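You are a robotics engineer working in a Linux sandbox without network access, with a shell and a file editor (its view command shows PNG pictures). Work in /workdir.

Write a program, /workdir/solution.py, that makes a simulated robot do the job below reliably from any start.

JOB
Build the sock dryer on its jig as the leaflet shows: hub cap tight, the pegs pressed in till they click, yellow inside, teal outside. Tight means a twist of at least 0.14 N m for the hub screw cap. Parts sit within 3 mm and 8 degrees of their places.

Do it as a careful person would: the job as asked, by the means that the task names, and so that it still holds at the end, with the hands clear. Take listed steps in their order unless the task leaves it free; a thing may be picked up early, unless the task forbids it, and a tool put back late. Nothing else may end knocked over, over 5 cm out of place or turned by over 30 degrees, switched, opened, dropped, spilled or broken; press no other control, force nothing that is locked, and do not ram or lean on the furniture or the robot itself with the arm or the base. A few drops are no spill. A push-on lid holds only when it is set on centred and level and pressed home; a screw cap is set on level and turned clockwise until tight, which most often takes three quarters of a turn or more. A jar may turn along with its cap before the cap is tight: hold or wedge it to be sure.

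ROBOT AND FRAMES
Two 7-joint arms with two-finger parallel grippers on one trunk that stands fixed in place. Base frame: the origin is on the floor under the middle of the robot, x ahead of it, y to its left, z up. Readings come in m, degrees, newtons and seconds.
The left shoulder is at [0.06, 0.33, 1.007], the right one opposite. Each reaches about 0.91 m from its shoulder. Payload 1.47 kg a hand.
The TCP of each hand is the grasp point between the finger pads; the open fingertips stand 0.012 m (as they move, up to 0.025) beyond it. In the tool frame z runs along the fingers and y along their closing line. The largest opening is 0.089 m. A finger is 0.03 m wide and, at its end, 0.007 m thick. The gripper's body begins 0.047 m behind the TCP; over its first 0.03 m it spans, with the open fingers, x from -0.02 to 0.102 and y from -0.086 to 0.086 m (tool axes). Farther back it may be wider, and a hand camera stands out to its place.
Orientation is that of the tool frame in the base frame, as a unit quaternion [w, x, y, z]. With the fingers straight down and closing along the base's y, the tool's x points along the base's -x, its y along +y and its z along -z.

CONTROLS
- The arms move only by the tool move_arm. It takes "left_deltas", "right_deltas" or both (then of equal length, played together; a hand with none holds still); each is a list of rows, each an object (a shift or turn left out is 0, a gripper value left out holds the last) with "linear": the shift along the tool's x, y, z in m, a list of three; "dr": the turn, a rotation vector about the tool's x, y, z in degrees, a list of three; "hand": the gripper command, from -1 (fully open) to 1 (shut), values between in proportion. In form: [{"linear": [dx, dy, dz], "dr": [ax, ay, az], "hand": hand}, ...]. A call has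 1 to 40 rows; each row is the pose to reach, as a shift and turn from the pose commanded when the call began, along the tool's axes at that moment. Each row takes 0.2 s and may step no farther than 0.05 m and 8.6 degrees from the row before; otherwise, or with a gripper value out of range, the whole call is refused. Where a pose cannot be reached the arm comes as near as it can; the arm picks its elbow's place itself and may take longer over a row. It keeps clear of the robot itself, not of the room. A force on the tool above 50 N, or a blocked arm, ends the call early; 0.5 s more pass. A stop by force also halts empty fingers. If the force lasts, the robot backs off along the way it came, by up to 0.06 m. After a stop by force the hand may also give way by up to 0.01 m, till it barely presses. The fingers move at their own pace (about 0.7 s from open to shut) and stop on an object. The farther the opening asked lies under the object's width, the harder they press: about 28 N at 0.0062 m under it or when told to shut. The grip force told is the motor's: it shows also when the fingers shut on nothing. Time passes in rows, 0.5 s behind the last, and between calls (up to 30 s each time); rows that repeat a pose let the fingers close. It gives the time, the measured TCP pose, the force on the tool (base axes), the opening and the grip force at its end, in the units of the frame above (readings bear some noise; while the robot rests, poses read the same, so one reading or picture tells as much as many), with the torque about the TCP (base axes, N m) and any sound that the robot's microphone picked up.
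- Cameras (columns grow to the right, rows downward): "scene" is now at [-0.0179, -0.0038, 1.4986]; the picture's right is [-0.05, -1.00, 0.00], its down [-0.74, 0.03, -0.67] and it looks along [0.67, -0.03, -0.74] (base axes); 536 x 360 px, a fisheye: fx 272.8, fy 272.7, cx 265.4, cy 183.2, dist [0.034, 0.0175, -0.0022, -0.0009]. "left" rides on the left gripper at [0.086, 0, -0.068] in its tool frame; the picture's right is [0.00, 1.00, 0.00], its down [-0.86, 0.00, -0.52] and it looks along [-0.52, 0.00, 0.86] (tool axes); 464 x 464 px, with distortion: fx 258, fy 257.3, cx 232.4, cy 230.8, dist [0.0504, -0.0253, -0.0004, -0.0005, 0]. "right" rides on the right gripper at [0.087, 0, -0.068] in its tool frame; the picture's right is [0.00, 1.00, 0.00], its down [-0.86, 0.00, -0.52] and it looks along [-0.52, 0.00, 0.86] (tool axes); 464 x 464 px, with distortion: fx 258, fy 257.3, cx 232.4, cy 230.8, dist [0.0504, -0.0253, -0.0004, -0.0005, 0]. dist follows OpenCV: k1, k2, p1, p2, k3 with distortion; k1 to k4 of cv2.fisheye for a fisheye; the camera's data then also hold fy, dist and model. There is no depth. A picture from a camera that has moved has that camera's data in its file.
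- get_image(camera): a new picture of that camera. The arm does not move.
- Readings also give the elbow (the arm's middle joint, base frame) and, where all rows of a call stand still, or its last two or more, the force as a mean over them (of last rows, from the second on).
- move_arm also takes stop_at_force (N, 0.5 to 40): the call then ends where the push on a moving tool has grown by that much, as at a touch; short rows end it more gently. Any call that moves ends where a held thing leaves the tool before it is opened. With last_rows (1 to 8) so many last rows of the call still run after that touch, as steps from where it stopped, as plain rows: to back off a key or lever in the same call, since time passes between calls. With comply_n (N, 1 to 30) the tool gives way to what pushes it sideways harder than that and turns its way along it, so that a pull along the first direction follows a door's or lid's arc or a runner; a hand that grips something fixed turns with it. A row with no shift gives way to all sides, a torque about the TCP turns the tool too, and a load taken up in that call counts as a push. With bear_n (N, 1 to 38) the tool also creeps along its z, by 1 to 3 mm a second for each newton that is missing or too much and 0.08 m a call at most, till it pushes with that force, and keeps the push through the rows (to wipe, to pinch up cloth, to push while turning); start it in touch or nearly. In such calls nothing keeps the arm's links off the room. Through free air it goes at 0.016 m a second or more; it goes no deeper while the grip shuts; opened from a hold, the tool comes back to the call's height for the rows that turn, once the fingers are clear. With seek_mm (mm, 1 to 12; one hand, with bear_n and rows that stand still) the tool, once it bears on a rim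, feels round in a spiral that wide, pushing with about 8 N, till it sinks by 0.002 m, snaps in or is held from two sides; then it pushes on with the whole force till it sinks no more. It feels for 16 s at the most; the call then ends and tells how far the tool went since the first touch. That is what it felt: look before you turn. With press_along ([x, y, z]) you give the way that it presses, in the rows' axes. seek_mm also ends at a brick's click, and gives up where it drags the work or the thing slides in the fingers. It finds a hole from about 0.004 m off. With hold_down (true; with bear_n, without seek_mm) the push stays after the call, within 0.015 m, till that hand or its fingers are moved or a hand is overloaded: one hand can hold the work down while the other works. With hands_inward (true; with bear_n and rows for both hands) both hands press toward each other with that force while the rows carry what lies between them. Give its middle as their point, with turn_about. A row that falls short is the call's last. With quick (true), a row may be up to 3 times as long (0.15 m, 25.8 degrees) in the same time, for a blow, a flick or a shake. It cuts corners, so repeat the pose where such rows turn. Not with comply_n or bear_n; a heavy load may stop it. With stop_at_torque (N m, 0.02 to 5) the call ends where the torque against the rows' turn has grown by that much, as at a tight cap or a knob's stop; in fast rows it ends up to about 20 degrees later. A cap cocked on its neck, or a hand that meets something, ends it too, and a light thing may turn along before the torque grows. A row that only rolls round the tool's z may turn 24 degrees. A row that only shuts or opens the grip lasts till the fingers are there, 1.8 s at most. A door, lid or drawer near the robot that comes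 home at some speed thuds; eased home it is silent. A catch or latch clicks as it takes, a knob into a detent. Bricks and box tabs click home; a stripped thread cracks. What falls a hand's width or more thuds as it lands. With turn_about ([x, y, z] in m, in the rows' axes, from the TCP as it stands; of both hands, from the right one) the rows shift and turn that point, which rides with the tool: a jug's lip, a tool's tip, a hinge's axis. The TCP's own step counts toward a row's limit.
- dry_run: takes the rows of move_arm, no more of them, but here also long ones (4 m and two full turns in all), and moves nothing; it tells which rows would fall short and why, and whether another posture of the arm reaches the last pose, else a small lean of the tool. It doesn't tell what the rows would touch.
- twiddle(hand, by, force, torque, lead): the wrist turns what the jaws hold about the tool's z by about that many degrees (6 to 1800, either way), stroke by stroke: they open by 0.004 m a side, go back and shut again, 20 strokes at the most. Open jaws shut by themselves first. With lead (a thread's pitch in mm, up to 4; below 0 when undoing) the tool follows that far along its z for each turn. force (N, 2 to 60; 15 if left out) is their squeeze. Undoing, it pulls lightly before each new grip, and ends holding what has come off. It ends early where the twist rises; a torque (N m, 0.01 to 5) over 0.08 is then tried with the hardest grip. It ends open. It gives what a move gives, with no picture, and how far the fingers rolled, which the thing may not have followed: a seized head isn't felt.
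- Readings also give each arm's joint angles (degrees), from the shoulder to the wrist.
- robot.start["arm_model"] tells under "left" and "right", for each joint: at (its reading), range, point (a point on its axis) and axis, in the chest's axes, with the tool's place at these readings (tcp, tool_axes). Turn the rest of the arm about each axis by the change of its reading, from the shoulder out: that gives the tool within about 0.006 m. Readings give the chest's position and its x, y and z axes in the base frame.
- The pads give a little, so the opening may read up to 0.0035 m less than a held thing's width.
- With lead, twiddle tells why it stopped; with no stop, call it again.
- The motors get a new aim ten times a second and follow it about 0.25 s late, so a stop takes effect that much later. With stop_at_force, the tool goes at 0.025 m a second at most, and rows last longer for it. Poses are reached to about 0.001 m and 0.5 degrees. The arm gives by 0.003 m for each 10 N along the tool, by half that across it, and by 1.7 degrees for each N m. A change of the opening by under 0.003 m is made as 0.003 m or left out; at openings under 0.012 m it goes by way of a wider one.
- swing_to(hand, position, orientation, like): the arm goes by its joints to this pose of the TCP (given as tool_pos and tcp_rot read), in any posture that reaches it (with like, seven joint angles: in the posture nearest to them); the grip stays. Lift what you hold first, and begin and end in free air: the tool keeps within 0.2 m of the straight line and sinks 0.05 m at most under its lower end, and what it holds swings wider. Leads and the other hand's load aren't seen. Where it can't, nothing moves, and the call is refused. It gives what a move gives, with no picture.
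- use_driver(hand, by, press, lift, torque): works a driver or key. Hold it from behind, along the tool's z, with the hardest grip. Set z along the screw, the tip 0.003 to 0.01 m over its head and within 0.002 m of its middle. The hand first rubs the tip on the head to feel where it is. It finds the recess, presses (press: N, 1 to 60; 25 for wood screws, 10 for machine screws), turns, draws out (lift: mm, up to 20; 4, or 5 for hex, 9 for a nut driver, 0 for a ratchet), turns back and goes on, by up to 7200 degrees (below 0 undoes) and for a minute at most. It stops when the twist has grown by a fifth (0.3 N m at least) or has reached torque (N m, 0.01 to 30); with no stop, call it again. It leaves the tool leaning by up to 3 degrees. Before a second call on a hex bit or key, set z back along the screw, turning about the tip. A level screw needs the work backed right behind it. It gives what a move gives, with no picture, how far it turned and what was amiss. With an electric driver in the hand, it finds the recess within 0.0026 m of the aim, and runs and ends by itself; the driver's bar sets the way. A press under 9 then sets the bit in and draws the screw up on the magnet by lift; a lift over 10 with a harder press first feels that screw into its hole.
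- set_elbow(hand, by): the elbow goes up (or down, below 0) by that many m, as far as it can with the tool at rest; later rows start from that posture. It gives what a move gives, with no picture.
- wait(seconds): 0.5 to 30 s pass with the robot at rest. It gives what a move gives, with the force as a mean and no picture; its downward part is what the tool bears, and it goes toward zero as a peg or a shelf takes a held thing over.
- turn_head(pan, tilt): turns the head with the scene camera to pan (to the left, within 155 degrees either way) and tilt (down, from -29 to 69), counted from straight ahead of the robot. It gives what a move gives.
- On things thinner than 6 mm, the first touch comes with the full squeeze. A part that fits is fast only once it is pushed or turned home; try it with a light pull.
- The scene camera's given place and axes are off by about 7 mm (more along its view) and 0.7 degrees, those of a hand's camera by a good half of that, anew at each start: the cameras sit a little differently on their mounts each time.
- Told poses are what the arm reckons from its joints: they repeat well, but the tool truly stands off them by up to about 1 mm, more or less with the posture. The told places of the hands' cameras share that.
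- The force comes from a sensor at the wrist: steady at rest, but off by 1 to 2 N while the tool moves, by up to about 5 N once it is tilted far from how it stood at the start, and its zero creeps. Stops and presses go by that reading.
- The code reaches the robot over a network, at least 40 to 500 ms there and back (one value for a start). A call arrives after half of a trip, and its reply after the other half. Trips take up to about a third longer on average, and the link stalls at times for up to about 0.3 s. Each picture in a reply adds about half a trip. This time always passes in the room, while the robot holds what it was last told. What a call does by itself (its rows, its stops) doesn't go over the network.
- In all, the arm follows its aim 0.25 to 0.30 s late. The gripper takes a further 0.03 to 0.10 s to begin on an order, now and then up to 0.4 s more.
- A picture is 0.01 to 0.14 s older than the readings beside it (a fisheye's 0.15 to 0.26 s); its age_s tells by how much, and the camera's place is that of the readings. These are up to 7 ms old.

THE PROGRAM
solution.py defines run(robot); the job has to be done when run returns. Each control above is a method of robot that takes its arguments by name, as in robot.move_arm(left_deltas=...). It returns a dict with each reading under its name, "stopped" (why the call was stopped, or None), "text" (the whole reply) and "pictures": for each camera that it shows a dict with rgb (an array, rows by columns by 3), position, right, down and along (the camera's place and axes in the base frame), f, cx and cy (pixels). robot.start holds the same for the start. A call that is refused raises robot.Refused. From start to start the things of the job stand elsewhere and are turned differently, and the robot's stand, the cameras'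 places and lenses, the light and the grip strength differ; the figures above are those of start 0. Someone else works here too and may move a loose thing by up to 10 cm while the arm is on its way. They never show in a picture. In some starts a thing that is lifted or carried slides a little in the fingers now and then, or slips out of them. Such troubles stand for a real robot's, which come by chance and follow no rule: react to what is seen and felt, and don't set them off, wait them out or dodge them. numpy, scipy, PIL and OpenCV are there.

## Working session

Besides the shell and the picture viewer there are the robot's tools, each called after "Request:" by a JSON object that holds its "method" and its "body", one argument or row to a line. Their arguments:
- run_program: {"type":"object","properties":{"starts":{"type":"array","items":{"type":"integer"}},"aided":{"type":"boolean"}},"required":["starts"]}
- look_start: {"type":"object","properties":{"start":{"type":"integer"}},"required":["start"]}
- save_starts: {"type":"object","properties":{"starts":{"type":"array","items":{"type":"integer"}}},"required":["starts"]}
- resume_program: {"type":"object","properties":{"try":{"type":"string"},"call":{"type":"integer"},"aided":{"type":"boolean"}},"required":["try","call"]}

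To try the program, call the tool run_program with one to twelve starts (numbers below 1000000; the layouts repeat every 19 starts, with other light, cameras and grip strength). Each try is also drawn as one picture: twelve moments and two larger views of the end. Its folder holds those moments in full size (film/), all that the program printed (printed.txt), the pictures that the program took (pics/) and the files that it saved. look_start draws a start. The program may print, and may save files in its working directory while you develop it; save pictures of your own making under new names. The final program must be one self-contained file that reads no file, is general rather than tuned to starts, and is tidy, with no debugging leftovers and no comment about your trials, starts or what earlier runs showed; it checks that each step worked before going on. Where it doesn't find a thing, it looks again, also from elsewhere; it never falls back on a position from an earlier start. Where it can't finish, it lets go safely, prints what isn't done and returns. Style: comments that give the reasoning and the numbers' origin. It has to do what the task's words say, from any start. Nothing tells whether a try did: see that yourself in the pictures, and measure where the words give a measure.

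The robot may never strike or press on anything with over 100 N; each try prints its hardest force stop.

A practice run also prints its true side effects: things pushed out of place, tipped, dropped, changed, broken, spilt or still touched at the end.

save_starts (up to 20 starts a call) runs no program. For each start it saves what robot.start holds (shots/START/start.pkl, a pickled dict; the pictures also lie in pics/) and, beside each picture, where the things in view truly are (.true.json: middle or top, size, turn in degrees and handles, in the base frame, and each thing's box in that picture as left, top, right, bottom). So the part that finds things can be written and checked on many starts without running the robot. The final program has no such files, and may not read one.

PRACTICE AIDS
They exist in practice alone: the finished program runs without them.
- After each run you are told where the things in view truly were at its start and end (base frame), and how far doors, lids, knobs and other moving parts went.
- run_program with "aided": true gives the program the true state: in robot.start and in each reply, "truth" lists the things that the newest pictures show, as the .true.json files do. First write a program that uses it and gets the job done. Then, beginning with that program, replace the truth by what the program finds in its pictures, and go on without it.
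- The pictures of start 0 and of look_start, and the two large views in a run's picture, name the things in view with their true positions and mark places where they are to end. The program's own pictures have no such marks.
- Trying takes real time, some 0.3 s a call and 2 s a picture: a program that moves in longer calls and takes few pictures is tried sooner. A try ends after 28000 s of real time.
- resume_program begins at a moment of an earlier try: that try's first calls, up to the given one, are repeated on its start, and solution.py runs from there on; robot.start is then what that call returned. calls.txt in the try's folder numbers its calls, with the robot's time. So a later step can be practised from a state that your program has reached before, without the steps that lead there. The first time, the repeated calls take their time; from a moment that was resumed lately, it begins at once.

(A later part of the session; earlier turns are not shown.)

```bash
cd /workdir; ls runs/015_start0 runs/015_start0/film; wc runs/015_start0/trace.txt; grep -v '^ ' runs/015_start0/trace.txt | cut -c1-220 | head -150; cat dev/lib.py
```

```text
runs/015_start0:
calls.txt
film
film.png
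log.pks
pics
printed.txt
solution.py
trace.txt

runs/015_start0/film:
00_0s.png
01_18s.png
02_47s.png
03_69s.png
04_94s.png
05_124s.png
06_166s.png
07_207s.png
08_258s.png
09_324s.png
10_442s.png
11_546s.png
  337  4572 23518 runs/015_start0/trace.txt
#1   picture left
#2   picture right
#3      swing l 0  [ 224.8  616.2 1056.8] F [-0.1  0.2 -0.1] Tz 0.0 w 0.0887 
#4      swing r 0  [ 224.8 -615.7 1056.7] F [ 0.1  0.  -0.1] Tz 0.0 w 0.0887 
#5      turn_ r 0  [ 224.9 -615.9 1056.9] F [0.2 0.  0.1] Tz -0.01 w 0.0887 
#6      wait r 0  [ 224.9 -615.9 1056.9] F [0. 0. 0.] Tz -0.01 w 0.0887 
#7   picture scene
#8      move_ l 2  [ 225.1  616.2 1057. ] F [-0.1  0.3  0. ] Tz 0.0 w 0.0887 
#9      swing l 0  [ 608.6   73.5 1010.9] F [0.9 1.  0.7] Tz -0.13 w 0.0887 
#10   picture left
#11      move_ l 2  [ 609.1   73.6 1009.6] F [0.8 0.9 0.3] Tz -0.13 w 0.0887 
#12      swing l 0  [675.4  50.8 891.2] F [0.2 0.3 0.3] Tz -0.03 w 0.0887 
#13   picture left
#14      move_ l 2  [675.2  50.9 891.3] F [0.3 0.3 0.4] Tz -0.03 w 0.0887 
#15      swing l 0  [706.2  72.4 891.9] F [ 0.3 -0.5  0.3] Tz -0.03 w 0.0887 
#16   picture left
#17      move_ l 2  [705.8  72.  891.7] F [ 0.4 -0.4 -0.1] Tz -0.03 w 0.0887 
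#18      swing l 0  [678.   12.9 891.4] F [ 0.9  1.5 -0.3] Tz -0.06 w 0.0887 
#19   picture left
#20      move_ l 2  [677.8  12.9 891.1] F [ 1.1  1.5 -0.3] Tz -0.05 w 0.0887 
#21      swing l 0  [692.1  43.1 899.2] F [0.3 0.2 0.1] Tz -0.01 w 0.0887 
#22   picture left
#22 calibrate -> ('left', True, array([ 0.5, -2.6, -1.3]), array([ 2.,  4., -2.]), '[710.9  30.8 825.4]/-30.0')
#23      swing l 0  [ 224.2  615.  1057.2] F [ 0.3  0.2 -0.5] Tz 0.0 w 0.0887 
#24      move_ r 2  [ 224.9 -615.9 1056.9] F [ 0.1  0.  -0.1] Tz -0.01 w 0.0887 
#25      swing r 0  [ 636.5   -9.1 1008. ] F [ 0.6 -0.1  0.3] Tz 0.03 w 0.0887 
#26   picture right
#27      move_ r 2  [ 636.4   -9.2 1008.1] F [0.4 0.  0.3] Tz 0.02 w 0.0887 
#28      swing r 0  [677.2  19.8 897. ] F [ 0.2 -0.1  0. ] Tz 0.01 w 0.0887 
#29   picture right
#30      move_ r 2  [677.2  19.7 897. ] F [0.1 0.1 0.1] Tz 0.0 w 0.0887 
#31      swing r 0  [678.9  57.2 897.1] F [ 0.2 -0.3  0. ] Tz 0.0 w 0.0887 
#32   picture right
#33      move_ r 2  [678.4  57.3 897.5] F [ 0.3 -0.1 -0.1] Tz -0.01 w 0.0887 
#34      swing r 0  [708.4  -0.3 896.9] F [0.2 0.2 0.3] Tz 0.02 w 0.0887 
#35   picture right
#36      move_ r 2  [708.3  -0.4 896.9] F [0.2 0.1 0.1] Tz 0.01 w 0.0887 
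#37      swing r 0  [693.9  29.  904.9] F [0.  0.1 0.2] Tz 0.01 w 0.0887 
#38   picture right
#38 calibrate -> ('right', True, array([0.7, 1.7, 2.1]), array([-4.,  8., -1.]), '[710.5  31.2 825.3]/-29.9')
#39      move_ r 2  [694.1  28.7 904.8] F [-0.1 -0.2  0.1] Tz 0.0 w 0.0887 
#40      swing r 0  [ 488.5 -185.6  948.4] F [0.2 0.1 0.2] Tz -0.02 w 0.0887 
#41   picture right
#42      move_ r 2  [ 488.6 -185.5  948.2] F [0.1 0.2 0. ] Tz -0.02 w 0.0887 
#43      swing r 0  [ 688.  -250.7  948.3] F [ 0.  -0.3  0. ] Tz 0.01 w 0.0887 
#44   picture right
#45      move_ r 2  [ 688.1 -251.9  948.1] F [ 0.2 -0.2  0.1] Tz 0.01 w 0.0887 
#46      swing r 0  [ 865.9 -180.4  948.4] F [-0.1 -0.3  0.1] Tz 0.02 w 0.0887 
#47   picture right
#48      swing r 0  [ 224.5 -615.8 1057.2] F [0.3 0.  0.2] Tz -0.01 w 0.0887 
#49      move_ l 2  [ 225.2  615.8 1056.9] F [ 0.3  0.  -0.2] Tz 0.0 w 0.0887 
#50      swing l 0  [470.4 228.9 948. ] F [0.6 0.5 0. ] Tz -0.05 w 0.0887 
#51   picture left
#52      move_ l 2  [470.4 229.3 948.1] F [ 0.5  0.5 -0.1] Tz -0.04 w 0.0887 
#53      swing l 0  [663.7 313.4 947.7] F [0.9 0.6 0.1] Tz -0.04 w 0.0887 
#54   picture left
#55      move_ l 2  [663.6 312.5 947.6] F [ 0.7  0.6 -0.1] Tz -0.05 w 0.0887 
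#56      swing l 0  [846.4 257.  947.8] F [0.8 0.6 0. ] Tz -0.05 w 0.0887 
#57   picture left
#57 survey -> t t t y y t t y y t y y c[ 887.1 -145.1  729.6]/0.0 a[665.8 293.7 730.3]/92.1 a[543.  264.  730.4]/78.5 a[817.  223.6 730.4]/77.1 a[729.5 242.5 730.1]/90.3 a[608.7 196.9 730. ]/85.4 a[770.1 225.1 730.3]/85.
#57 plan -> ('arm', 'left', '[543.  264.  730.4]/78.5', 'slot -90', 'yaw 79', 'lean', 25, 0)
#58      move_ l 2  [846.1 256.9 947.7] F [0.9 0.8 0. ] Tz -0.07 w 0.0245 
#59      swing l 0  [549.9 299.7 806. ] F [ 0.4  0.8 -0.2] Tz 0.02 w 0.0245 
#60   picture left
#60   fit [-0.4 -0.2 -0.8  0.   0.  -0. ] 1.00 1.00
#60 measure -> (True, '[542.4 264.8 729.7]/78.5')
#61      move_ l 1  [550.1 299.8 789.7] F [ 0.5  1.4 -0.8] Tz 0.01 w 0.0245 
#62      move_ l 1 {'stop_at_force': 6} [549.8 299.8 790. ] F [ 0.2  1.3 -0.8] Tz 0.0 w 0.0245 
#63      move_ l 1 {'stop_at_force': 6} [549.9 299.7 785.9] F [ 0.5  1.  -0.6] Tz 0.02 w 0.0245 
#64      move_ l 1 {'stop_at_force': 6} [549.8 299.7 781.9] F [ 0.4  1.2 -0.7] Tz 0.01 w 0.0245 
#65      move_ l 5 {'stop_at_force': 6} [549.3 299.9 760.4] F [ 0.7  1.3 -0.7] Tz 0.03 w 0.0245 
#66      move_ l 2  [549.3 299.9 760.7] F [ 0.7  1.2 -0.6] Tz 0.03 w 0.0119 
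#67   picture left
#68      move_ l 3 {'stop_at_force': 6} [549.1 300.2 774.6] F [ 0.4  1.1 -0.9] Tz 0.01 w 0.0119 
#69      move_ l 5  [548.3 300.6 894.4] F [ 0.4  1.1 -1.1] Tz 0.02 w 0.0119 
#70      swing l 0  [661.  45. 924.] F [ 0.2 -0.7 -0.6] Tz -0.01 w 0.0119 
#71      move_ l 2  [660.1  45.5 883.9] F [-0.4 -0.5  0. ] Tz 0.03 w 0.0119 
#72   picture left
#72   fit [-0.8  0.1 -0.2  0.   0.1 -0.3] 1.00 0.74
#72 hold [-0.8  0.1 -0.2] [-0.   0.1 -0.3]
#72   fit [ 0.9 -0.7 -0.1  0.   0.  -0.1] 0.98 0.91
#72 hub_shift -> [ 0.4 -1.  -0.1]
#73      move_ l 4  [710.9 -31.  872. ] F [-0.2 -0.6  0.5] Tz 0.03 w 0.0119 
#74      move_ l 1 {'stop_at_force': 6} [710.6 -30.7 867.2] F [-0.4 -1.  -0.1] Tz 0.03 w 0.0119 
#75      move_ l 1 {'stop_at_force': 6} [710.6 -30.7 863.4] F [ 0.  -0.5 -0.1] Tz 0.01 w 0.0119 
#76      move_ l 1 {'stop_at_force': 6} [710.7 -32.  859.5] F [ 0.  -0.6  0.1] Tz 0.0 w 0.0119 
#77      move_ l 13 {'stop_at_force': 4} [711.3 -31.8 838.8] F [ 0.1 -0.7  0.7] Tz 0.0 w 0.0119 ['stopped in row 13 (left hand): the force on the tool changed by as much as was asked; the commanded pose now l']
#77 lower -> -0.2 goal [711.  -31.3 839. ]/-89.8
#78      move_ l 2  [711.2 -31.8 838.7] F [ 0.  -0.8  0. ] Tz 0.0 w 0.0241 
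#79      move_ l 3 {'stop_at_force': 6} [711.  -31.8 852.9] F [ 0.1 -0.7 -0.4] Tz -0.01 w 0.0241 
#80      move_ l 2  [710.7 -31.1 878.6] F [-0.2 -0.4 -0.6] Tz 0.02 w 0.0241 
#81   picture left
#81   fit [ 0.3  1.1 -0.   0.   0.3  0.1] 0.94 1.00
#81 plan -> ('arm', 'left', '[608.7 196.9 730. ]/85.4', 'slot 90', 'yaw -95', 'lean', 0, 0)
#82      move_ l 2  [710.7 -31.2 879.1] F [ 0.2 -0.7 -0.4] Tz -0.01 w 0.0241 
#83      move_ l 1  [710.3 -30.7 899.4] F [ 0.3 -0.3  0.5] Tz -0.02 w 0.0241 
#84      swing l 0  [611.5 233.2 841.6] F [-0.1 -0.2 -1. ] Tz -0.01 w 0.0241 
#85      move_ l 2  [612.5 232.1 802.3] F [0.7 0.  0.5] Tz 0.0 w 0.0241 
#86   picture left
#86   fit [ 0.4  0.4 -0.3  0.   0.  -0.1] 0.98 1.00
#86 measure -> (True, '[609.3 196.2 729.7]/85.3')
#87      move_ l 1  [612.9 230.8 786.5] F [-0.1  0.  -0.1] Tz 0.01 w 0.0241 
#88      move_ l 1 {'stop_at_force': 6} [612.3 231.3 786.1] F [ 0.3  0.  -0.1] Tz 0.0 w 0.0241 
#89      move_ l 1 {'stop_at_force': 6} [612.3 231.2 781.7] F [ 0.   0.1 -0.4] Tz 0.0 w 0.0241 
#90      move_ l 1 {'stop_at_force': 6} [612.5 232.1 777.9] F [ 0.2  0.1 -0.2] Tz 0.01 w 0.0241 
#91      move_ l 5 {'stop_at_force': 6} [611.9 232.  756.3] F [ 0.5 -0.1 -0.3] Tz 0.0 w 0.0241 
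#92      move_ l 2  [612.  232.  756.7] F [ 0.4  0.  -0.1] Tz 0.0 w 0.0119 
#93   picture left
#94      move_ l 3 {'stop_at_force': 6} [612.7 232.2 770.3] F [-0.1 -0.2 -0.5] Tz 0.0 w 0.0119 
#95      move_ l 4  [612.2 232.4 860. ] F [ 0.1 -0.2 -0.8] Tz 0.0 w 0.0119 
#96      swing l 0  [710.7  91.8 879.7] F [ 0.  -0.3 -0.5] Tz 0.01 w 0.0119 
#97   picture left
#97   fit [-1.   0.   0.4  0.   0.1  0.1] 0.88 0.66
#97 hold [-1.   0.   0.4] [0.  0.1 0.1]
#97   fit [ 1.4 -0.5  0.   0.   0.   0.4] 0.97 1.00
#97 hub_shift -> [ 1.  -1.1  0. ]
#98      move_ l 1  [710.8  91.8 867.8] F [ 0.7  0.2 -0.4] Tz 0.0 w 0.0119 
#99      move_ l 1 {'stop_at_force': 6} [710.8  92.8 862.2] F [-0.3 -0.1 -0.4] Tz 0.0 w 0.0119 
#100      move_ l 1 {'stop_at_force': 6} [711.1  92.9 859. ] F [ 0.3 -0.3 -0.3] Tz 0.01 w 0.0119 
#101      move_ l 1 {'stop_at_force': 6} [710.9  91.8 854.9] F [ 0.5  0.1 -0.7] Tz 0.0 w 0.0119 
#102      move_ l 13 {'stop_at_force': 4} [711.3  91.1 834.8] F [-0.4  0.4  0.2] Tz -0.01 w 0.0119 ['stopped in row 13 (left hand): the force on the tool changed by as much as was asked; the commanded pose now l']
#102 lower -> 0.3 goal [711.3  92.  834.5]/-89.9
#103      move_ l 2  [711.3  91.1 834.7] F [-0.1  0.2 -0.3] Tz 0.0 w 0.0241 
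#104      move_ l 3 {'stop_at_force': 6} [710.8  91.4 848.5] F [ 0.2  0.  -0.3] Tz 0.0 w 0.0241 
#105      move_ l 2  [711.   91.3 874.3] F [ 0.2  0.1 -0.1] Tz 0.0 w 0.0241 
#106   picture left
#106   fit [ 0.6 -0.8 -0.9  0.  -0.3  0.1] 0.98 1.00
#106 plan -> ('arm', 'left', '[665.8 293.7 730.3]/92.1', 'slot 30', 'yaw 92', 'lean', 25, 0)
#107      move_ l 2  [710.9  91.4 874. ] F [ 0.   0.  -0.1] Tz 0.0 w 0.0241 
#108      swing l 0  [664.3 330.1 871.9] F [ 0.5  1.  -0.8] Tz 0.03 w 0.0241 
#109      move_ l 3  [665.  329.2 805.3] F [ 0.1  1.5 -0.6] Tz 0.01 w 0.0241 
#110   picture left
#110   fit [ 0.1 -0.  -0.8  0.   0.  -0. ] 1.00 1.00
#110 measure -> (True, '[664.8 293.8 729.6]/92.1')
#111      move_ l 1  [663.7 329.3 789.4] F [ 0.4  1.  -0.5] Tz 0.03 w 0.0241 
#112      move_ l 1 {'stop_at_force': 6} [663.3 329.6 789.1] F [ 0.2  1.2 -0.6] Tz 0.01 w 0.0241 
#113      move_ l 1 {'stop_at_force': 6} [663.4 330.  785. ] F [ 0.3  1.  -0.8] Tz 0.03 w 0.0241 
#114      move_ l 1 {'stop_at_force': 6} [663.5 329.7 782.1] F [ 0.2  1.1 -1. ] Tz 0.02 w 0.0241 
#115      move_ l 5 {'stop_at_force': 6} [663.7 329.4 760.2] F [ 0.5  1.2 -0.6] Tz 0.04 w 0.0241 
#116      move_ l 2  [663.6 329.5 760.2] F [ 0.4  1.1 -0.3] Tz 0.03 w 0.0119 
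#117   picture left
#118      move_ l 3 {'stop_at_force': 6} [663.3 329.6 773.4] F [ 0.1  1.3 -0.9] Tz 0.01 w 0.0119 
#119      move_ l 3  [663.2 328.9 838.4] F [ 0.6  0.9 -0.7] Tz 0.06 w 0.0119 
#120      swing l 0  [673.3  67.9 902.9] F [ 0.5  0.8 -0.4] Tz -0.03 w 0.0119 
#121      move_ l 1  [673.1  65.7 884.1] F [ 0.5  0.9 -0.2] Tz -0.03 w 0.0119 
#122   picture left
#122   fit [-1.   0.2  0.2  0.   0.3  0.1] 0.93 0.73
#122 hold [-1.   0.2  0.2] [-0.   0.3  0.1]
#122   fit [0.6 0.6 0.3 0.  0.  0. ] 0.96 0.91
#122 hub_shift -> [0.8 0.2 0.3]
import pickle, time, sys
for _f in ('p1_geometry','p2_hand','p3_vision'): exec(open('/workdir/src/%s.py'%_f).read())
np.set_printoptions(precision=2, suppress=True, linewidth=200)
def load(run): return {n:(p,r) for n,p,r in pickle.load(open('/workdir/runs/%s/log.pkl'%run,'rb'))}
def toolpose(r,side=None):
    side=side or r['side']
    return Pose(r[side+'_tool_pos'], Rotation.from_quat(np.roll(r[side+'_tcp_rot'],-1)).as_matrix())
def calib(A, side):
    v=View(A[side+'hub0'][0]); h=spot_jig(v,np.array([.71,.03,.82]),0.06,0.82+BOARD+np.arange(-0.06,0.061,0.005))
    m=fit_hub(v,h); vs=[View(A[side+'hub%d'%i][0]) for i in (0,1,2,5,6)]
    cams=[toolpose(A[side+'hub%d'%i][1]).inverse*v.told for i,v in zip((0,1,2,5,6),vs)]
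    cam=Pose(np.mean([c.p for c in cams],0),Rotation.from_matrix([c.R for c in cams]).mean().as_matrix())
    vs=[View(A[side+'hub%d'%i][0]) for i in (0,1,2,5,6)]
    c=calibrate(vs,[fit_hub(v,m.value.p).value for v in vs],cam)
    rgb,seen=v.colours(rim(c.value[1].p+BOARD*UP,0.1)[None]); white=255*np.median(rgb[seen],0)/BOARD_COLOUR
    return c.value[0],c.value[1],white,c.score
def view_of(pr,mount,white):
    p,r=pr; T=toolpose(r)
    return View(p,mount,white).hiding([T(q[:,:3]) for q in finger_parts(r[r['side']+'_opening'])])
def draw(v,sets,sc=2,mask=True):
    im=np.uint8(np.clip(v.rgb[...,::-1]*220,0,255)); 
    if mask: im[v.clear==0,0]=160
    im=cv2.resize(im,None,fx=sc,fy=sc,interpolation=cv2.INTER_CUBIC)
    for pts in sets:
        for u in v.project(pts): cv2.circle(im,tuple(np.int32(np.round(((u+0.5)*sc-0.5)*16))),10,(0,0,255),-1,cv2.LINE_AA,4)
    return im[::-1,::-1]
def tile(ims,w):
    ims=list(ims)
    while len(ims)%w: ims.append(ims[0]*0)
    cv2.imwrite('/tmp/v.png',np.vstack([np.hstack(ims[i:i+w]) for i in range(0,len(ims),w)]))
class FakeRobot:
    class Refused(Exception): pass
    def __init__(s,n): s.start=pickle.load(open('/workdir/shots/%d/start.pkl'%n,'rb'))
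```

```bash
cd /workdir; sed -n 296,382p src/p4_job.py; sed -n '/^#150 /,$p' runs/015_start0/trace.txt | grep -v 'stop_at_force.: 6' | cut -c1-200
```

```text
    # ------------------------------------------------------------------------------ shifting

    def awkwardness(self, part, pose):
        """How far a part at a pose is from lying in easy reach with room round it."""
        skin = balls(pose, part.kind.skin)
        point = pose([36 * MM if part.kind is ARM else 0, 0, 0])
        # Upright, the tool reaches 0.71 m; the round cap can be taken with the tool leaning outwards.
        far = min(length((point - hand.shoulder)[:2]) for hand in self.workers) - (0.8 if part.kind is CAP else 0.66)
        from_board = np.linalg.norm((skin[:, :3] - self.hub.p)[:, :2], axis=1).min() - BOARD_RADIUS
        return (max(0, far) + 2 * max(0, 60 * MM - from_board)
                + 2 * max(0, 22 * MM - self.room.gap(skin, (part, 'table', 'jig'))))

    def slides(self, part, end):
        """Whether a part can slide to a pose without meeting anything or getting farther under the board."""
        way = [balls(pose, part.kind.skin) for pose in [part.pose] + between(part.pose, end, 10 * MM, 10)]
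        gaps = [self.room.gap(skin, (part, 'table')) for skin in way]
        return min(gaps) >= min(gaps[0] - 0.5 * MM, 4 * MM) and self.on_table(way[-1][:, :3])

    def shifts(self, part):
        """Ways to move a part nearer or more into the open: the pose it gets, how, and the way's length."""
        if part.kind is ARM:
            for distance in np.array([-90, -60, -30, 30, 50, 70, 90]) * MM:
                yield part.pose * Pose([distance, 0, 0]), self.drag, abs(distance)
        for angle, distance in itertools.product(range(0, 360, 10), np.array([25, 40, 60, 90, 130, 170]) * MM):
            yield part.pose + distance * heading(angle), self.rake, distance

    def shift(self, kind):
        """Moves a part that cannot be taken where it lies."""
        parts = [part for part in self.parts if part.kind is kind]
        for part in sorted(parts, key=lambda part: self.awkwardness(part, part.pose)):
            now = self.awkwardness(part, part.pose)
            options = [(self.awkwardness(part, end) + 0.15 * distance, end, how)
                       for end, how, distance in self.shifts(part)]
            for cost, end, how in sorted(options, key=lambda option: option[0]):
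                if cost < now - 5 * MM and self.slides(part, end) and how(part, end):
                    return
        raise Trouble(f'no {kind.name} lies where it can be taken' if parts else f'no {kind.name} is in sight')

    def drag(self, part, end):
        """Grips an arm wherever there is room and draws it along; tells whether that could be tried."""
        options = []
        for hand, along, turn, lean in itertools.product(self.workers, (36, 98), (0, 180), range(0, 46, 15)):
            grip = pinch(part.pose([along * MM, 0, 2 * MM]), part.pose.yaw + turn, lean, ARM.width)
            held = grip.inverse * part.pose
            options.append((sum(hand.effort(pose * held.inverse, ARM.opening, [part])
                                for pose in (part.pose, part.pose.towards(end, 0.5), end)), hand, held))
        effort, hand, held = min(options, key=lambda option: option[0])
        if effort == np.inf or hand.posture(part.pose * held.inverse) is None:
            return False
        shift = end.p - part.pose.p
        if self.take(hand, part, held):
            for step in (2 * MM * UP, shift, -2 * MM * UP):
                hand.move(hand.aim + step, careful=True)
            self.set_down(hand)
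        return True

    def set_down(self, hand):
        part, pose = hand.part, hand.pose * hand.held
        self.parts.append(part)
        self.move_part(part, level(np.r_[pose.p[:2], part.pose.p[2]], pose.yaw))
        self.let_go(hand)

    def rakes(self, part, end):
        """Ways to hook both fingertips behind a part and pull it to a pose: effort, hand, first pose, pull."""
        opening = RAKE_OPENING[part.kind]
        shift = end.p - part.pose.p
        back, tips = -shift / length(shift), gripper_hull(opening)[:, :3]
        others = set(self.room.solids) - {part} | {'table'}
        for hand, askew, lean, roll in itertools.product(self.workers, (0, -15, 15, -30, 30), range(10, 56, 9),
                                                         (0,) if part.kind is ARM else (0, -12, 12, -22, 22)):
            yaw = bearing(back) + askew
            twist = abs(wrap(yaw + 90 - part.pose.yaw, 180)) if part.kind is ARM else 0  # the fingers square it
            if twist > 25 or abs(wrap(yaw - hand.azimuth(part.middle))) > 120:
                continue
            R = tool(yaw, lean, roll)
            start = Pose(part.middle - R @ [-15 * MM, 0, fingertip(opening)], R)
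            start.p[2] = part.pose.p[2] + 4 * MM - (tips @ R[2]).min()
            if hand.stretch(start) > STRETCH:
                continue
            slack = next(slack for slack in np.arange(10, 200, 3) * MM
                         if hand.gap(start + slack * back, opening, others) > 3 * MM)
            start, pull = start + slack * back, shift - 4 * MM * back
            yield (sum(hand.effort(start + share * pull, opening, [part]) for share in (0, 0.5, 1))
                   + (abs(askew) + twist) / 10), hand, start, pull

    def rake(self, part, end):
        """Rakes a part to a pose; tells whether that could be tried."""
#152      move_ l 13 {'stop_at_force': 4} [659.9  62.3 850.3] F [ 0.2 -0.1  0.4] Tz 0.01 w 0.0119 ['stopped in row 8 (left hand): the force on the tool changed by as much as was asked; the commanded p
#152 lower -> 13.0 goal [658.8  62.1 837.3]/-29.8
#153      move_ l 3 {'bear_n': 8, 'seek_mm': 3} [658.8  61.8 836.7] F [0.4 0.  0.1] Tz 0.01 w 0.0119 ['the left tool went since the first touch: [-0.0014, 0.0, -0.0134]', 'stopped in row 3 (left hand)
#154      move_ l 2  [658.8  61.8 836.7] F [ 0.4 -0.1 -0.3] Tz 0.01 w 0.0241 
#156      move_ l 2  [659.2  63.1 876. ] F [ 0.3  0.  -0.3] Tz 0.0 w 0.0241 
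#157   picture left
#157   fit [ 0.3 -0.9 -1.6  0.  -0.4 -0.1] 0.99 1.00
#157 plan -> ('arm', 'left', '[770.1 225.1 730.3]/85.8', 'slot -150', 'yaw -94', 'lean', 0, 0)
#158      move_ l 2  [659.   63.  875.6] F [ 0.2 -0.1 -0.3] Tz 0.01 w 0.0241 
#159      move_ l 1  [659.8  63.  895.6] F [-0.2  0.2  0.5] Tz 0.01 w 0.0241 
#160      swing l 0  [771.3 261.  843. ] F [ 0.1 -0.2  0.3] Tz 0.0 w 0.0241 
#161      move_ l 2  [771.9 261.1 800.8] F [-0.2  0.3 -0.3] Tz 0.01 w 0.0241 
#162   picture left
#162   fit [-0.2  0.5 -0.3  0.   0.  -0.1] 0.97 1.00
#162 measure -> (True, '[770.5 223.8 730. ]/85.7')
#163      move_ l 1  [772.3 259.9 784.8] F [ 0.1  0.  -0.6] Tz 0.02 w 0.0241 
#168      move_ l 2  [773.4 259.6 757.2] F [-0.1 -0.2 -0.3] Tz 0.01 w 0.0119 
#169   picture left
#171      move_ l 4  [767.4 258.3 860.6] F [ 1.7 -2.3 -7.8] Tz 0.09 w 0.0119 
#172      move_ l 1  [766.3 259.  861.5] F [ 1.1 -3.5 -7.5] Tz 0.09 w 0.0119 
#173      swing l 0  [744.  161.8 883.4] F [-0.7 -1.1 -0.7] Tz -0.02 w 0.0 ['stopped (left hand): the held thing left the tool; the commanded pose is now the measured one']
#173 hub_shift TROUBLE the left hand was stopped in a swing
#173 fit_one TROUBLE the left hand was stopped in a swing
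#174      swing l 0  [ 226.2  616.5 1057.2] F [ 0.2 -0.2 -0.3] Tz 0.01 w 0.0 
#175      move_ r 2  [ 224.7 -615.5 1057. ] F [ 0.2 -0.2  0.3] Tz -0.02 w 0.0887 
#176      swing r 0  [ 488.3 -185.   947.7] F [ 0.5 -0.5  0.1] Tz 0.04 w 0.0887 
#177   picture right
#178      move_ r 2  [ 488.7 -185.2  948.2] F [ 0.7 -0.2  0.4] Tz 0.02 w 0.0887 
#179      swing r 0  [ 689.2 -252.3  947.8] F [ 0.6 -0.3  0.2] Tz 0.02 w 0.0887 
#180   picture right
#181      move_ r 2  [ 688.7 -252.   948. ] F [ 0.6 -0.2  0.4] Tz 0.01 w 0.0887 
#182      swing r 0  [ 866.1 -180.1  948.2] F [ 0.2 -0.4  0.5] Tz 0.02 w 0.0887 
#183   picture right
#184      swing r 0  [ 225.8 -615.4 1057. ] F [ 0.5 -0.1  0.3] Tz -0.01 w 0.0887 
#185      move_ l 2  [ 225.1  615.6 1057.3] F [ 0.4  0.1 -0.3] Tz 0.0 w 0.0887 
#186      swing l 0  [470.2 228.7 947.5] F [0.7 0.2 0.4] Tz -0.03 w 0.0887 
#187   picture left
#188      move_ l 2  [470.1 228.9 947.7] F [0.5 0.4 0.2] Tz -0.04 w 0.0887 
#189      swing l 0  [663.8 312.6 947.3] F [0.7 0.4 0.4] Tz -0.02 w 0.0887 
#190   picture left
#191      move_ l 2  [663.5 312.3 947.7] F [0.6 0.3 0.4] Tz -0.02 w 0.0887 
#192      swing l 0  [846.6 257.7 948. ] F [0.7 0.5 0.3] Tz -0.03 w 0.0887 
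#193   picture left
#193 survey -> t t t t y y y y t y y t c[ 887.1 -145.2  729.6]/0.0 a[816.9 223.7 730.5]/77.1
#193 plan -> None
#194      move_ l 2  [846.4 257.7 947.7] F [0.5 0.6 0.3] Tz -0.04 w 0.05 
#195      swing l 0  [807.2 286.7 806.8] F [ 0.3 -0.2  0. ] Tz 0.01 w 0.05 
#196   picture left
#196   fit [-0.  -0.1 -0.7  0.   0.   0. ] 0.96 1.00
#196 measure -> (True, '[816.9 223.6 729.8]/77.1')
#197      move_ l 3  [807.  286.7 871.4] F [0.6 0.1 0.2] Tz -0.01 w 0.05 
#198      swing l 0  [ 855.8  273.9 1000. ] F [1.  0.1 0.2] Tz -0.02 w 0.05 
#204      move_ l 2  [743.4 340.3 791.3] F [ 0.2  0.5 -0.3] Tz -0.02 w 0.05 
#205      swing l 0  [681.9 351.3 877.2] F [0.8 0.9 0. ] Tz -0.05 w 0.05 
#206   picture left
#206 rake -> (True, '[707.4 272.3 729.8]/74.9', '[704.3 288.7 730.5]/77.1')
#206 plan -> ('arm', 'left', '[707.4 272.3 729.8]/74.9', 'slot -30', 'yaw 75', 'lean', 20, 0)
#207      move_ l 2  [682.4 351.4 877.4] F [0.7 0.8 0. ] Tz -0.05 w 0.0241 
#208      swing l 0  [717.5 306.2 805.2] F [ 0.4  0.6 -0.4] Tz 0.02 w 0.0241 
#209   picture left
#209   fit [-0.1  0.5 -0.2  0.   0.  -0.1] 1.00 1.00
#209 measure -> (True, '[706.9 272.3 729.6]/74.8')
#210      move_ l 1  [715.5 308.1 789.9] F [ 0.4  0.7 -0.7] Tz 0.02 w 0.0241 
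#215      move_ l 2  [716.1 306.8 760.1] F [ 0.2  0.6 -0.3] Tz 0.02 w 0.0119 
#216   picture left
#218      move_ l 4  [716.3 307.  862.3] F [ 0.8  0.9 -1.3] Tz 0.03 w 0.0119 
#219      swing l 0  [723.   81.6 903.6] F [ 0.3 -0.2 -0.2] Tz 0.01 w 0.0119 
#220      move_ l 1  [722.8  81.9 882.6] F [ 0.   0.  -0.1] Tz 0.0 w 0.0119 
#221   picture left
#221   fit [-0.6  0.   0.   0.   0.  -0.1] 0.96 0.71
#221 hold [-0.6  0.   0. ] [ 0.   0.  -0.1]
#221   fit [ 0.9  1.5  0.9  0.   0.  -0.7] 1.00 0.93
#221 hub_shift -> [1.5 0.9 0.9]
#222      move_ l 4  [765.4   1.3 871.1] F [ 0.8 -0.2 -0.1] Tz 0.0 w 0.0119 
#226      move_ l 13 {'stop_at_force': 4} [765.    1.3 845.6] F [-0.1 -0.3 -0.2] Tz 0.02 w 0.0119 ['stopped in row 11 (left hand): the force on the tool changed by as much as was asked; the commanded 
#226 lower -> 6.5 goal [765.1   1.5 839.1]/-29.9
#227      move_ l 3 {'bear_n': 8, 'seek_mm': 3} [765.2  -1.9 837.5] F [ 2.2 -1.   7. ] Tz -0.01 w 0.0119 ['the left tool went since the first touch: [0.0002, -0.0032, -0.0003]']
#228      move_ l 2  [765.1  -1.9 837.5] F [ 0.4 -0.1 -0.1] Tz 0.0 w 0.0241 
#231      move_ l 2  [765.7  -2.3 878.6] F [ 0.3 -0.3  0.1] Tz 0.02 w 0.0241 
#232   picture left
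#232   fit [ 1.8 -3.3 -0.8  0.   0.2  1.9] 1.00 1.00
#232 fit_one TROUBLE the arm does not lie in its slot
#233      swing l 0  [ 225.7  615.7 1056.8] F [-0.3 -0.2 -0.2] Tz 0.01 w 0.0241 
#234      move_ r 2  [ 224.5 -615.7 1056.9] F [ 0.3 -0.2  0.1] Tz -0.01 w 0.0887 
#235      swing r 0  [ 488.1 -184.6  947.7] F [0.5 0.  0.3] Tz 0.02 w 0.0887 
#236   picture right
#237      move_ r 2  [ 488.3 -184.9  948.1] F [ 0.5 -0.3  0.2] Tz 0.02 w 0.0887 
#238      swing r 0  [ 689.3 -252.   948.3] F [ 0.5 -0.2  0.5] Tz 0.01 w 0.0887 
#239   picture right
#240      move_ r 2  [ 689.  -251.6  948.7] F [ 0.3 -0.4  0.4] Tz 0.01 w 0.0887 
#241      swing r 0  [ 865.3 -180.5  948.5] F [ 0.3 -0.1  0.3] Tz 0.0 w 0.0887 
#242   picture right
#243      swing r 0  [ 225.  -615.2 1057. ] F [ 0.1 -0.3  0.3] Tz -0.01 w 0.0887 
#244      move_ l 2  [ 225.4  615.7 1057.2] F [-0.3 -0.1 -0.4] Tz 0.01 w 0.0887 
#245      swing l 0  [470.4 229.  947.9] F [0.6 0.3 0.4] Tz -0.03 w 0.0887 
#246   picture left
#247      move_ l 2  [470.3 229.4 947.8] F [0.7 0.1 0.4] Tz -0.01 w 0.0887 
#248      swing l 0  [663.6 311.5 948.1] F [0.5 0.5 0.1] Tz -0.03 w 0.0887 
#249   picture left
#250      move_ l 2  [663.6 312.7 947.9] F [0.5 0.6 0.1] Tz -0.04 w 0.0887 
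#251      swing l 0  [846.7 257.4 948. ] F [0.9 0.3 0.5] Tz -0.02 w 0.0887 
#252   picture left
#252 survey -> t t t t y y y y t y t y c[ 887.1 -145.2  729.6]/0.0
#252 plan -> None
#252 fit_one TROUBLE no arm is in sight
#253      swing l 0  [ 224.8  615.7 1056.6] F [-0.2 -0.3 -0.3] Tz 0.01 w 0.0887 
#254      move_ r 2  [ 225.1 -615.7 1056.7] F [ 0.2 -0.1  0.3] Tz -0.01 w 0.0887 
#255      swing r 0  [ 488.4 -184.9  948.1] F [ 0.3 -0.3  0.4] Tz 0.02 w 0.0887 
#256   picture right
#257      move_ r 2  [ 488.5 -185.4  948.2] F [ 0.3 -0.5  0.3] Tz 0.03 w 0.0887 
#258      swing r 0  [ 689.1 -251.7  947.7] F [ 0.4 -0.3  0.3] Tz 0.01 w 0.0887 
#259   picture right
#260      move_ r 2  [ 688.7 -251.5  947.9] F [ 0.3 -0.2  0.3] Tz 0.01 w 0.0887 
#261      swing r 0  [ 865.5 -180.8  948.6] F [ 0.5 -0.2  0.2] Tz 0.02 w 0.0887 
#262   picture right
#263      swing r 0  [ 224.3 -615.8 1056.3] F [ 0.2 -0.3  0. ] Tz 0.0 w 0.0887 
#264      move_ l 2  [ 225.1  615.8 1056.9] F [-0.3 -0.3 -0.1] Tz 0.01 w 0.0887 
#265      swing l 0  [470.2 229.1 947.8] F [ 0.7  0.4 -0.2] Tz -0.03 w 0.0887 
#266   picture left
#267      move_ l 2  [470.2 229.5 947.9] F [0.7 0.4 0. ] Tz -0.03 w 0.0887 
#268      swing l 0  [663.9 313.6 947.5] F [0.5 0.5 0.7] Tz -0.03 w 0.0887 
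#269   picture left
#270      move_ l 2  [663.5 312.7 947.7] F [0.5 0.5 0.3] Tz -0.03 w 0.0887 
#271      swing l 0  [846.5 256.9 948.2] F [ 0.7  0.6 -0.2] Tz -0.04 w 0.0887 
#272   picture left
#272 survey -> t t t y y y t y t y y t c[ 887.1 -145.3  729.6]/0.0
#272 plan -> None
#272 fit_one TROUBLE no arm is in sight
```

View /workdir/runs/015_start0/film.png

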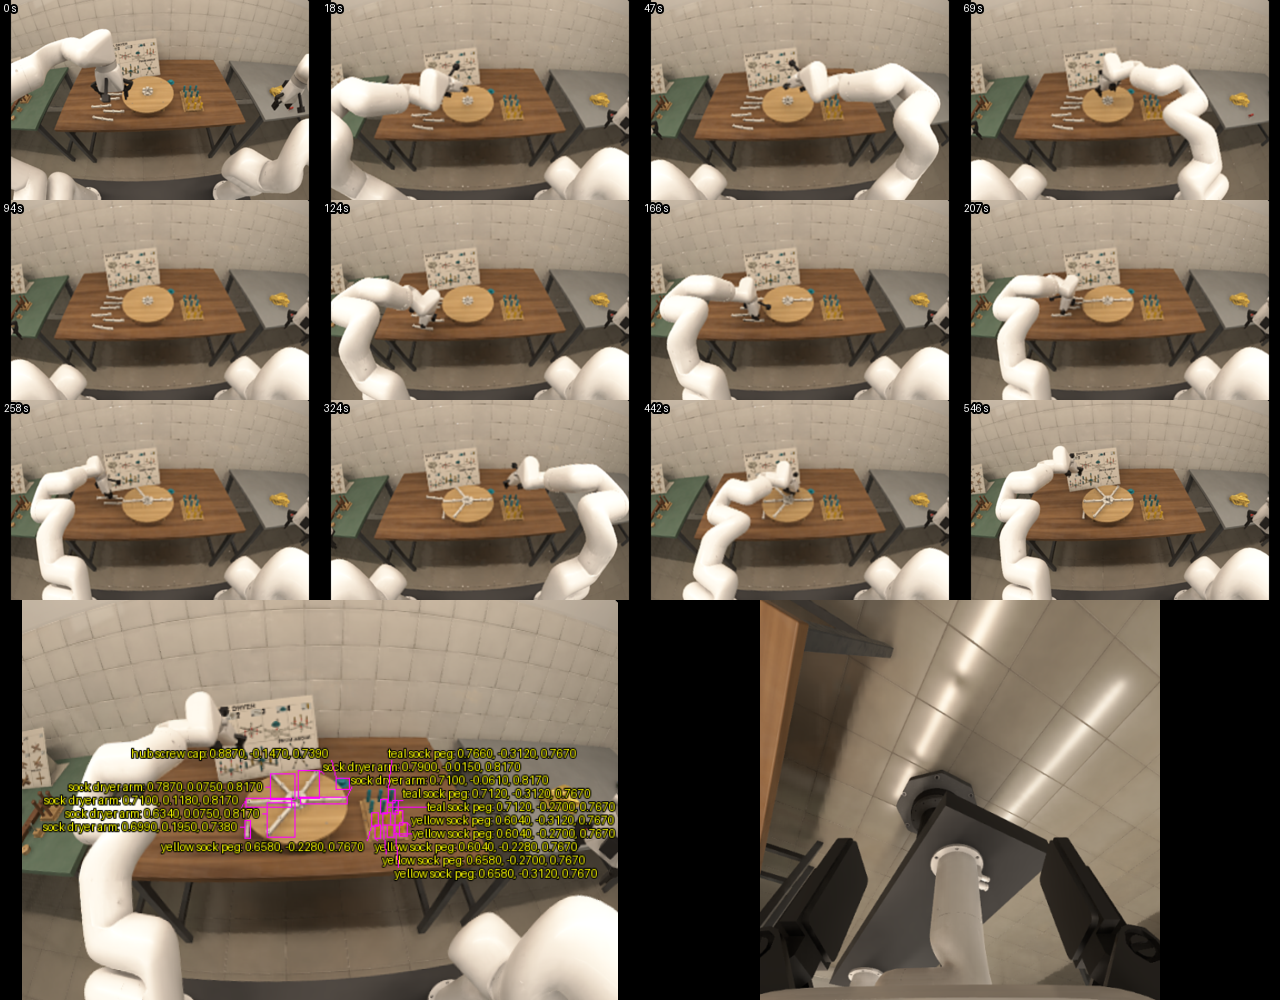

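```bash
cd /workdir; sed -n '/^#163 /,/^#174 /p' runs/015_start0/trace.txt | cut -c1-200; sed -n 160,176p runs/015_start0/calls.txt | cut -c1-200; sed -n '/^#123 /,/^#152 /p' runs/015_start0/trace.txt | cut -c1-170; cat dev/dbg.py; cp solution.py /tmp/sol_v1.py
cat > solution.py <<'E'
import cv2, numpy as np
def run(robot):
    print(robot.start['text'])
    for i in range(2):
        for c in ('left','scene'):
            p=robot.get_image(camera=c)['pictures'][c]
            cv2.imwrite('%s%d.png'%(c,i),cv2.resize(p['rgb'][...,::-1],None,fx=2,fy=2))
        r=robot.wait(seconds=1.5); print(r['left_contact_force'], r['left_ft_torque'], r['left_opening'], r['left_tool_pos'], r['stopped'])
    raise SystemExit
E
```

```text
#163      move_ l 1  [772.3 259.9 784.8] F [ 0.1  0.  -0.6] Tz 0.02 w 0.0241 
#164      move_ l 1 {'stop_at_force': 6} [772.5 260.  785.3] F [-0.1  0.1 -0.5] Tz 0.01 w 0.0241 
#165      move_ l 1 {'stop_at_force': 6} [772.7 260.1 780.8] F [ 0.  -0.1 -0.6] Tz 0.01 w 0.0241 
#166      move_ l 1 {'stop_at_force': 6} [772.9 260.  778.9] F [-0.1  0.2 -0.2] Tz 0.01 w 0.0241 
#167      move_ l 5 {'stop_at_force': 6} [773.4 259.6 757.2] F [ 0.1 -0.3 -0.5] Tz 0.01 w 0.0241 
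#168      move_ l 2  [773.4 259.6 757.2] F [-0.1 -0.2 -0.3] Tz 0.01 w 0.0119 
#169   picture left
#170      move_ l 3 {'stop_at_force': 6} [772.7 259.7 771. ] F [ 0.5 -0.3 -0.7] Tz 0.01 w 0.0119 
#171      move_ l 4  [767.4 258.3 860.6] F [ 1.7 -2.3 -7.8] Tz 0.09 w 0.0119 
#172      move_ l 1  [766.3 259.  861.5] F [ 1.1 -3.5 -7.5] Tz 0.09 w 0.0119 
#173      swing l 0  [744.  161.8 883.4] F [-0.7 -1.1 -0.7] Tz -0.02 w 0.0 ['stopped (left hand): the held thing left the tool; the commanded pose is now the measured one']
#173 hub_shift TROUBLE the left hand was stopped in a swing
#173 fit_one TROUBLE the left hand was stopped in a swing
#174      swing l 0  [ 226.2  616.5 1057.2] F [ 0.2 -0.2 -0.3] Tz 0.01 w 0.0 
160 286.3 s swing_to
161 287.7 s move_arm
162 288.2 s get_image
163 289.8 s move_arm
164 291.1 s move_arm
165 292.3 s move_arm
166 293.6 s move_arm
167 295.6 s move_arm
168 297.4 s move_arm
169 297.9 s get_image
170 299.7 s move_arm
171 301.7 s move_arm
172 302.9 s move_arm
173 305.4 s swing_to
174 309.2 s swing_to
175 310.6 s move_arm
176 313.5 s swing_to
#123      move_ l 4  [764.2  61.1 871.6] F [ 0.6  0.9 -0.4] Tz -0.03 w 0.0119 
#124      move_ l 1 {'stop_at_force': 6} [764.3  61.2 867.3] F [0.5 0.8 0.2] Tz -0.02 w 0.0119 
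#125      move_ l 1 {'stop_at_force': 6} [764.5  60.9 864.4] F [ 0.6  0.9 -0.1] Tz -0.03 w 0.0119 
#126      move_ l 2 {'stop_at_force': 6} [765.   62.5 858.4] F [ 0.4  1.  -0.4] Tz -0.05 w 0.0119 
#127      move_ l 13 {'stop_at_force': 4} [764.6  62.3 838.5] F [0.4 1.4 0.9] Tz -0.06 w 0.0119 ['stopped in row 13 (left hand): the force on the tool changed by as much 
#127 lower -> -0.1 goal [764.7  62.2 838.6]/30.2
#128      move_ l 2  [764.6  62.2 838.5] F [0.6 1.1 0. ] Tz -0.04 w 0.0241 
#129      move_ l 3 {'stop_at_force': 6} [764.7  62.4 852.6] F [ 0.7  0.6 -0.1] Tz -0.02 w 0.0241 
#130      move_ l 2  [764.7  62.9 878.1] F [ 0.8  0.7 -0.2] Tz -0.02 w 0.0241 
#131   picture left
#131   fit [ 0.7  0.4 -0.2  0.   0.   0.1] 0.99 1.00
#131 plan -> ('arm', 'left', '[729.5 242.5 730.1]/90.3', 'slot 150', 'yaw -90', 'lean', 10, 0)
#132      move_ l 2  [764.7  63.  878.3] F [ 0.8  0.7 -0.1] Tz -0.02 w 0.0241 
#133      swing l 0  [729.3 278.5 869.1] F [ 0.  -0.3 -0.1] Tz 0.0 w 0.0241 
#134      move_ l 3  [729.4 278.7 804.4] F [ 0.  -0.3 -0.2] Tz 0.0 w 0.0241 
#135   picture left
#135   fit [ 0.   0.4 -0.2  0.   0.  -0.1] 1.00 1.00
#135 measure -> (True, '[730.1 241.5 729.9]/90.2')
#136      move_ l 1  [730.4 277.2 788. ] F [ 0.3 -0.2 -0.3] Tz -0.01 w 0.0241 
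#137      move_ l 1 {'stop_at_force': 6} [730.5 277.2 788.4] F [ 0.4 -0.3 -0.1] Tz -0.01 w 0.0241 
#138      move_ l 1 {'stop_at_force': 6} [730.  277.5 784.7] F [ 0.1 -0.4 -0.5] Tz 0.0 w 0.0241 
#139      move_ l 1 {'stop_at_force': 6} [730.4 277.4 780. ] F [-0.1 -0.6 -0.3] Tz 0.0 w 0.0241 
#140      move_ l 5 {'stop_at_force': 6} [730.2 277.7 758.8] F [ 0.4 -0.2  0.2] Tz 0.0 w 0.0241 
#141      move_ l 2  [729.9 277.7 758.5] F [ 0.2 -0.3 -0.1] Tz 0.0 w 0.0119 
#142   picture left
#143      move_ l 3 {'stop_at_force': 6} [729.7 277.8 772.2] F [-0.3 -0.1 -0.5] Tz 0.01 w 0.0119 
#144      move_ l 4  [729.7 277.7 862.2] F [-0.4 -0.5 -1.1] Tz 0.0 w 0.0119 
#145      swing l 0  [669.4  83.5 901.9] F [ 0.  -0.1 -0.1] Tz 0.0 w 0.0119 
#146      move_ l 1  [670.6  83.2 881.3] F [ 0.2 -0.3  0. ] Tz 0.0 w 0.0119 
#147   picture left
#147   fit [-0.   0.1 -0.5  0.  -0.1  0.2] 0.96 0.65
#147 hold [-0.   0.1 -0.5] [-0.  -0.1  0.2]
#147   fit [1.  1.  0.5 0.  0.  0.3] 0.97 1.00
#147 hub_shift -> [1.4 0.4 0.5]
#148      move_ l 2  [659.   61.8 869.2] F [ 0.1  0.2 -0.5] Tz 0.0 w 0.0119 
#149      move_ l 1 {'stop_at_force': 6} [659.2  61.7 866.1] F [ 0.4  0.  -0.3] Tz 0.01 w 0.0119 
#150      move_ l 1 {'stop_at_force': 6} [659.   61.8 861.1] F [ 0.   0.  -0.3] Tz 0.01 w 0.0119 
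#151      move_ l 1 {'stop_at_force': 6} [659.2  62.5 858.4] F [-0.1 -0.2 -0.1] Tz 0.01 w 0.0119 
#152      move_ l 13 {'stop_at_force': 4} [659.9  62.3 850.3] F [ 0.2 -0.1  0.4] Tz 0.01 w 0.0119 ['stopped in row 8 (left hand): the force on the tool changed by as much
import pickle
np.set_printoptions(precision=4, suppress=True, linewidth=200)
LOG = []
def rd(h, tag=''):
    r = h.link.readings
    extra = [l for l in r['text'].split('\n') if not l.startswith(('left_', 'right_', 'chest', 'head', 'time', 'left joints', 'right joints', 'stops so'))]
    extra = [e[:24] if 'changed by as much' in e else e[:200] for e in extra]
    print(tag, 'p', np.round(h.pose.p * 1000, 1), 'yaw %.0f' % h.pose.yaw, 'F', h.reading('contact_force'), 'T', h.reading('ft_torque'), h.opening, extra or '')
def snap(h, name):
    pic = h.link.picture(h.side)
    LOG.append((name, pic, dict(h.link.readings, pictures=None, side=h.side))); pickle.dump(LOG, open('log.pkl', 'wb'))
def known(robot):
    H = np.array([0.7106, 0.0322, 0.8249]); room = Room(H[2] + TABLE); link = Link(robot)
    room.put('jig', (H, H, BOARD_RADIUS + 0.002, H[2] + BOARD)); room.put('hub', (H, H, 0.036, H[2]), (H, H, 0.007, H[2] + POST_HEIGHT))
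    room.put('arms', *[(H, H + 0.155 * heading(a), 0.0085, H[2] - 0.002) for a in range(30, 360, 60)])
    for x in (.604, .658, .712, .766):
        for y in (-.228, -.27, -.312): room.put(('peg', x, y), ([x - .002, y], [x + .002, y], 0.0075, 0.8))
    room.put('leaflet', ([0.96, -0.09], [0.93, 0.3], 0.01, 1.0))
    return H, room, Hand(link, 'left', room), Hand(link, 'right', room)
```

Request:
{"method": "resume_program", "body": {
  "try": "015_start0",
  "call": 171
}}

```text
start 0: the program ran to its end; ended at 310 s after 6 calls; force stops 0; side effects: sd arm4 is still touched; picture: runs/016_start0/film.png
truly, at the start (base frame, m): sock dryer arm middle [0.555, 0.327, 0.739], turned 78.0 degrees; sock dryer arm middle [0.614, 0.26, 0.739], turned 85.0 degrees; sock dryer arm middle [0.663, 0.357, 0.739], turned 92.0 degrees; sock dryer arm middle [0.729, 0.306, 0.739], turned 90.0 degrees; sock dryer arm middle [0.775, 0.288, 0.739], turned 86.0 degrees; sock dryer arm middle [0.831, 0.285, 0.739], turned 77.0 degrees; yellow sock peg middle [0.604, -0.228, 0.767], turned 0.0 degrees; teal sock peg middle [0.712, -0.228, 0.767], turned 0.0 degrees; yellow sock peg middle [0.604, -0.27, 0.767], turned 0.0 degrees; teal sock peg middle [0.712, -0.27, 0.767], turned 0.0 degrees; yellow sock peg middle [0.604, -0.312, 0.767], turned 0.0 degrees; teal sock peg middle [0.712, -0.312, 0.767], turned 0.0 degrees; yellow sock peg middle [0.658, -0.228, 0.767], turned 0.0 degrees; teal sock peg middle [0.766, -0.228, 0.767], turned 0.0 degrees; yellow sock peg middle [0.658, -0.27, 0.767], turned 0.0 degrees; teal sock peg middle [0.766, -0.27, 0.767], turned 0.0 degrees
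truly, at the end (base frame, m): sock dryer arm middle [0.711, -0.058, 0.817], turned -89.0 degrees; sock dryer arm middle [0.711, 0.121, 0.817], turned 90.0 degrees; sock dryer arm middle [0.788, 0.076, 0.817], turned 30.0 degrees; sock dryer arm middle [0.634, 0.076, 0.817], turned 150.0 degrees; sock dryer arm middle [0.765, 0.229, 0.821], turned 85.0 degrees; sock dryer arm middle [0.831, 0.285, 0.739], turned 77.0 degrees; yellow sock peg middle [0.604, -0.228, 0.767], turned 0.0 degrees; yellow sock peg middle [0.604, -0.27, 0.767], turned 0.0 degrees; teal sock peg middle [0.712, -0.27, 0.767], turned 0.0 degrees; yellow sock peg middle [0.604, -0.312, 0.767], turned 0.0 degrees; teal sock peg middle [0.712, -0.312, 0.767], turned 0.0 degrees; yellow sock peg middle [0.658, -0.228, 0.767], turned 0.0 degrees; yellow sock peg middle [0.658, -0.27, 0.767], turned 0.0 degrees; yellow sock peg middle [0.658, -0.312, 0.767], turned 0.0 degrees; teal sock peg middle [0.766, -0.312, 0.767], turned 0.0 degrees; hub screw cap middle [0.887, -0.147, 0.739], turned -63.0 degrees
time_s: 301.7
left_tool_pos: [0.7673, 0.2584, 0.8606]
left_tcp_rot: [0.002, -0.677, 0.736, 0.008]
left_contact_force: [1.7, -2.3, -7.8]
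left_ft_torque: [0.4, -0.02, 0.09]
left_opening: 0.0119
left_grip_force: 27.8
left_joint angles: [5.3, 63.7, 2.4, 36.0, -2.9, 80.8, -87.9]
left_elbow: [0.3451, 0.3022, 1.0899]
right_tool_pos: [0.2252, -0.6157, 1.057]
right_tcp_rot: [-0.001, 0.866, -0.501, -0.002]
right_contact_force: [0.6, -0.1, 0.5]
right_ft_torque: [0.03, 0.07, -0.01]
right_opening: 0.0887
right_grip_force: 0.2
right_joint angles: [-59.9, -28.9, -0.1, 129.2, 0.0, 80.0, 0.1]
right_elbow: [0.0121, -0.247, 1.2889]
left joints allow a turn about the tool's z of: [90.0, -270.0]
chest position: [0.0003, -0.0, 1.007]
chest axes: [[1.0, 0.0, -0.0003], [0.0, 1.0, 0.0], [0.0003, 0.0, 1.0]]
head pan, tilt: [-2.6, 45.0]
[0.5, -2.3, -7.1] [0.28, -0.05, 0.05] 0.0119 [0.7671, 0.2581, 0.862] None
[-0.1, -2.3, -6.8] [0.25, -0.05, 0.02] 0.0119 [0.7671, 0.2585, 0.8622] None
```

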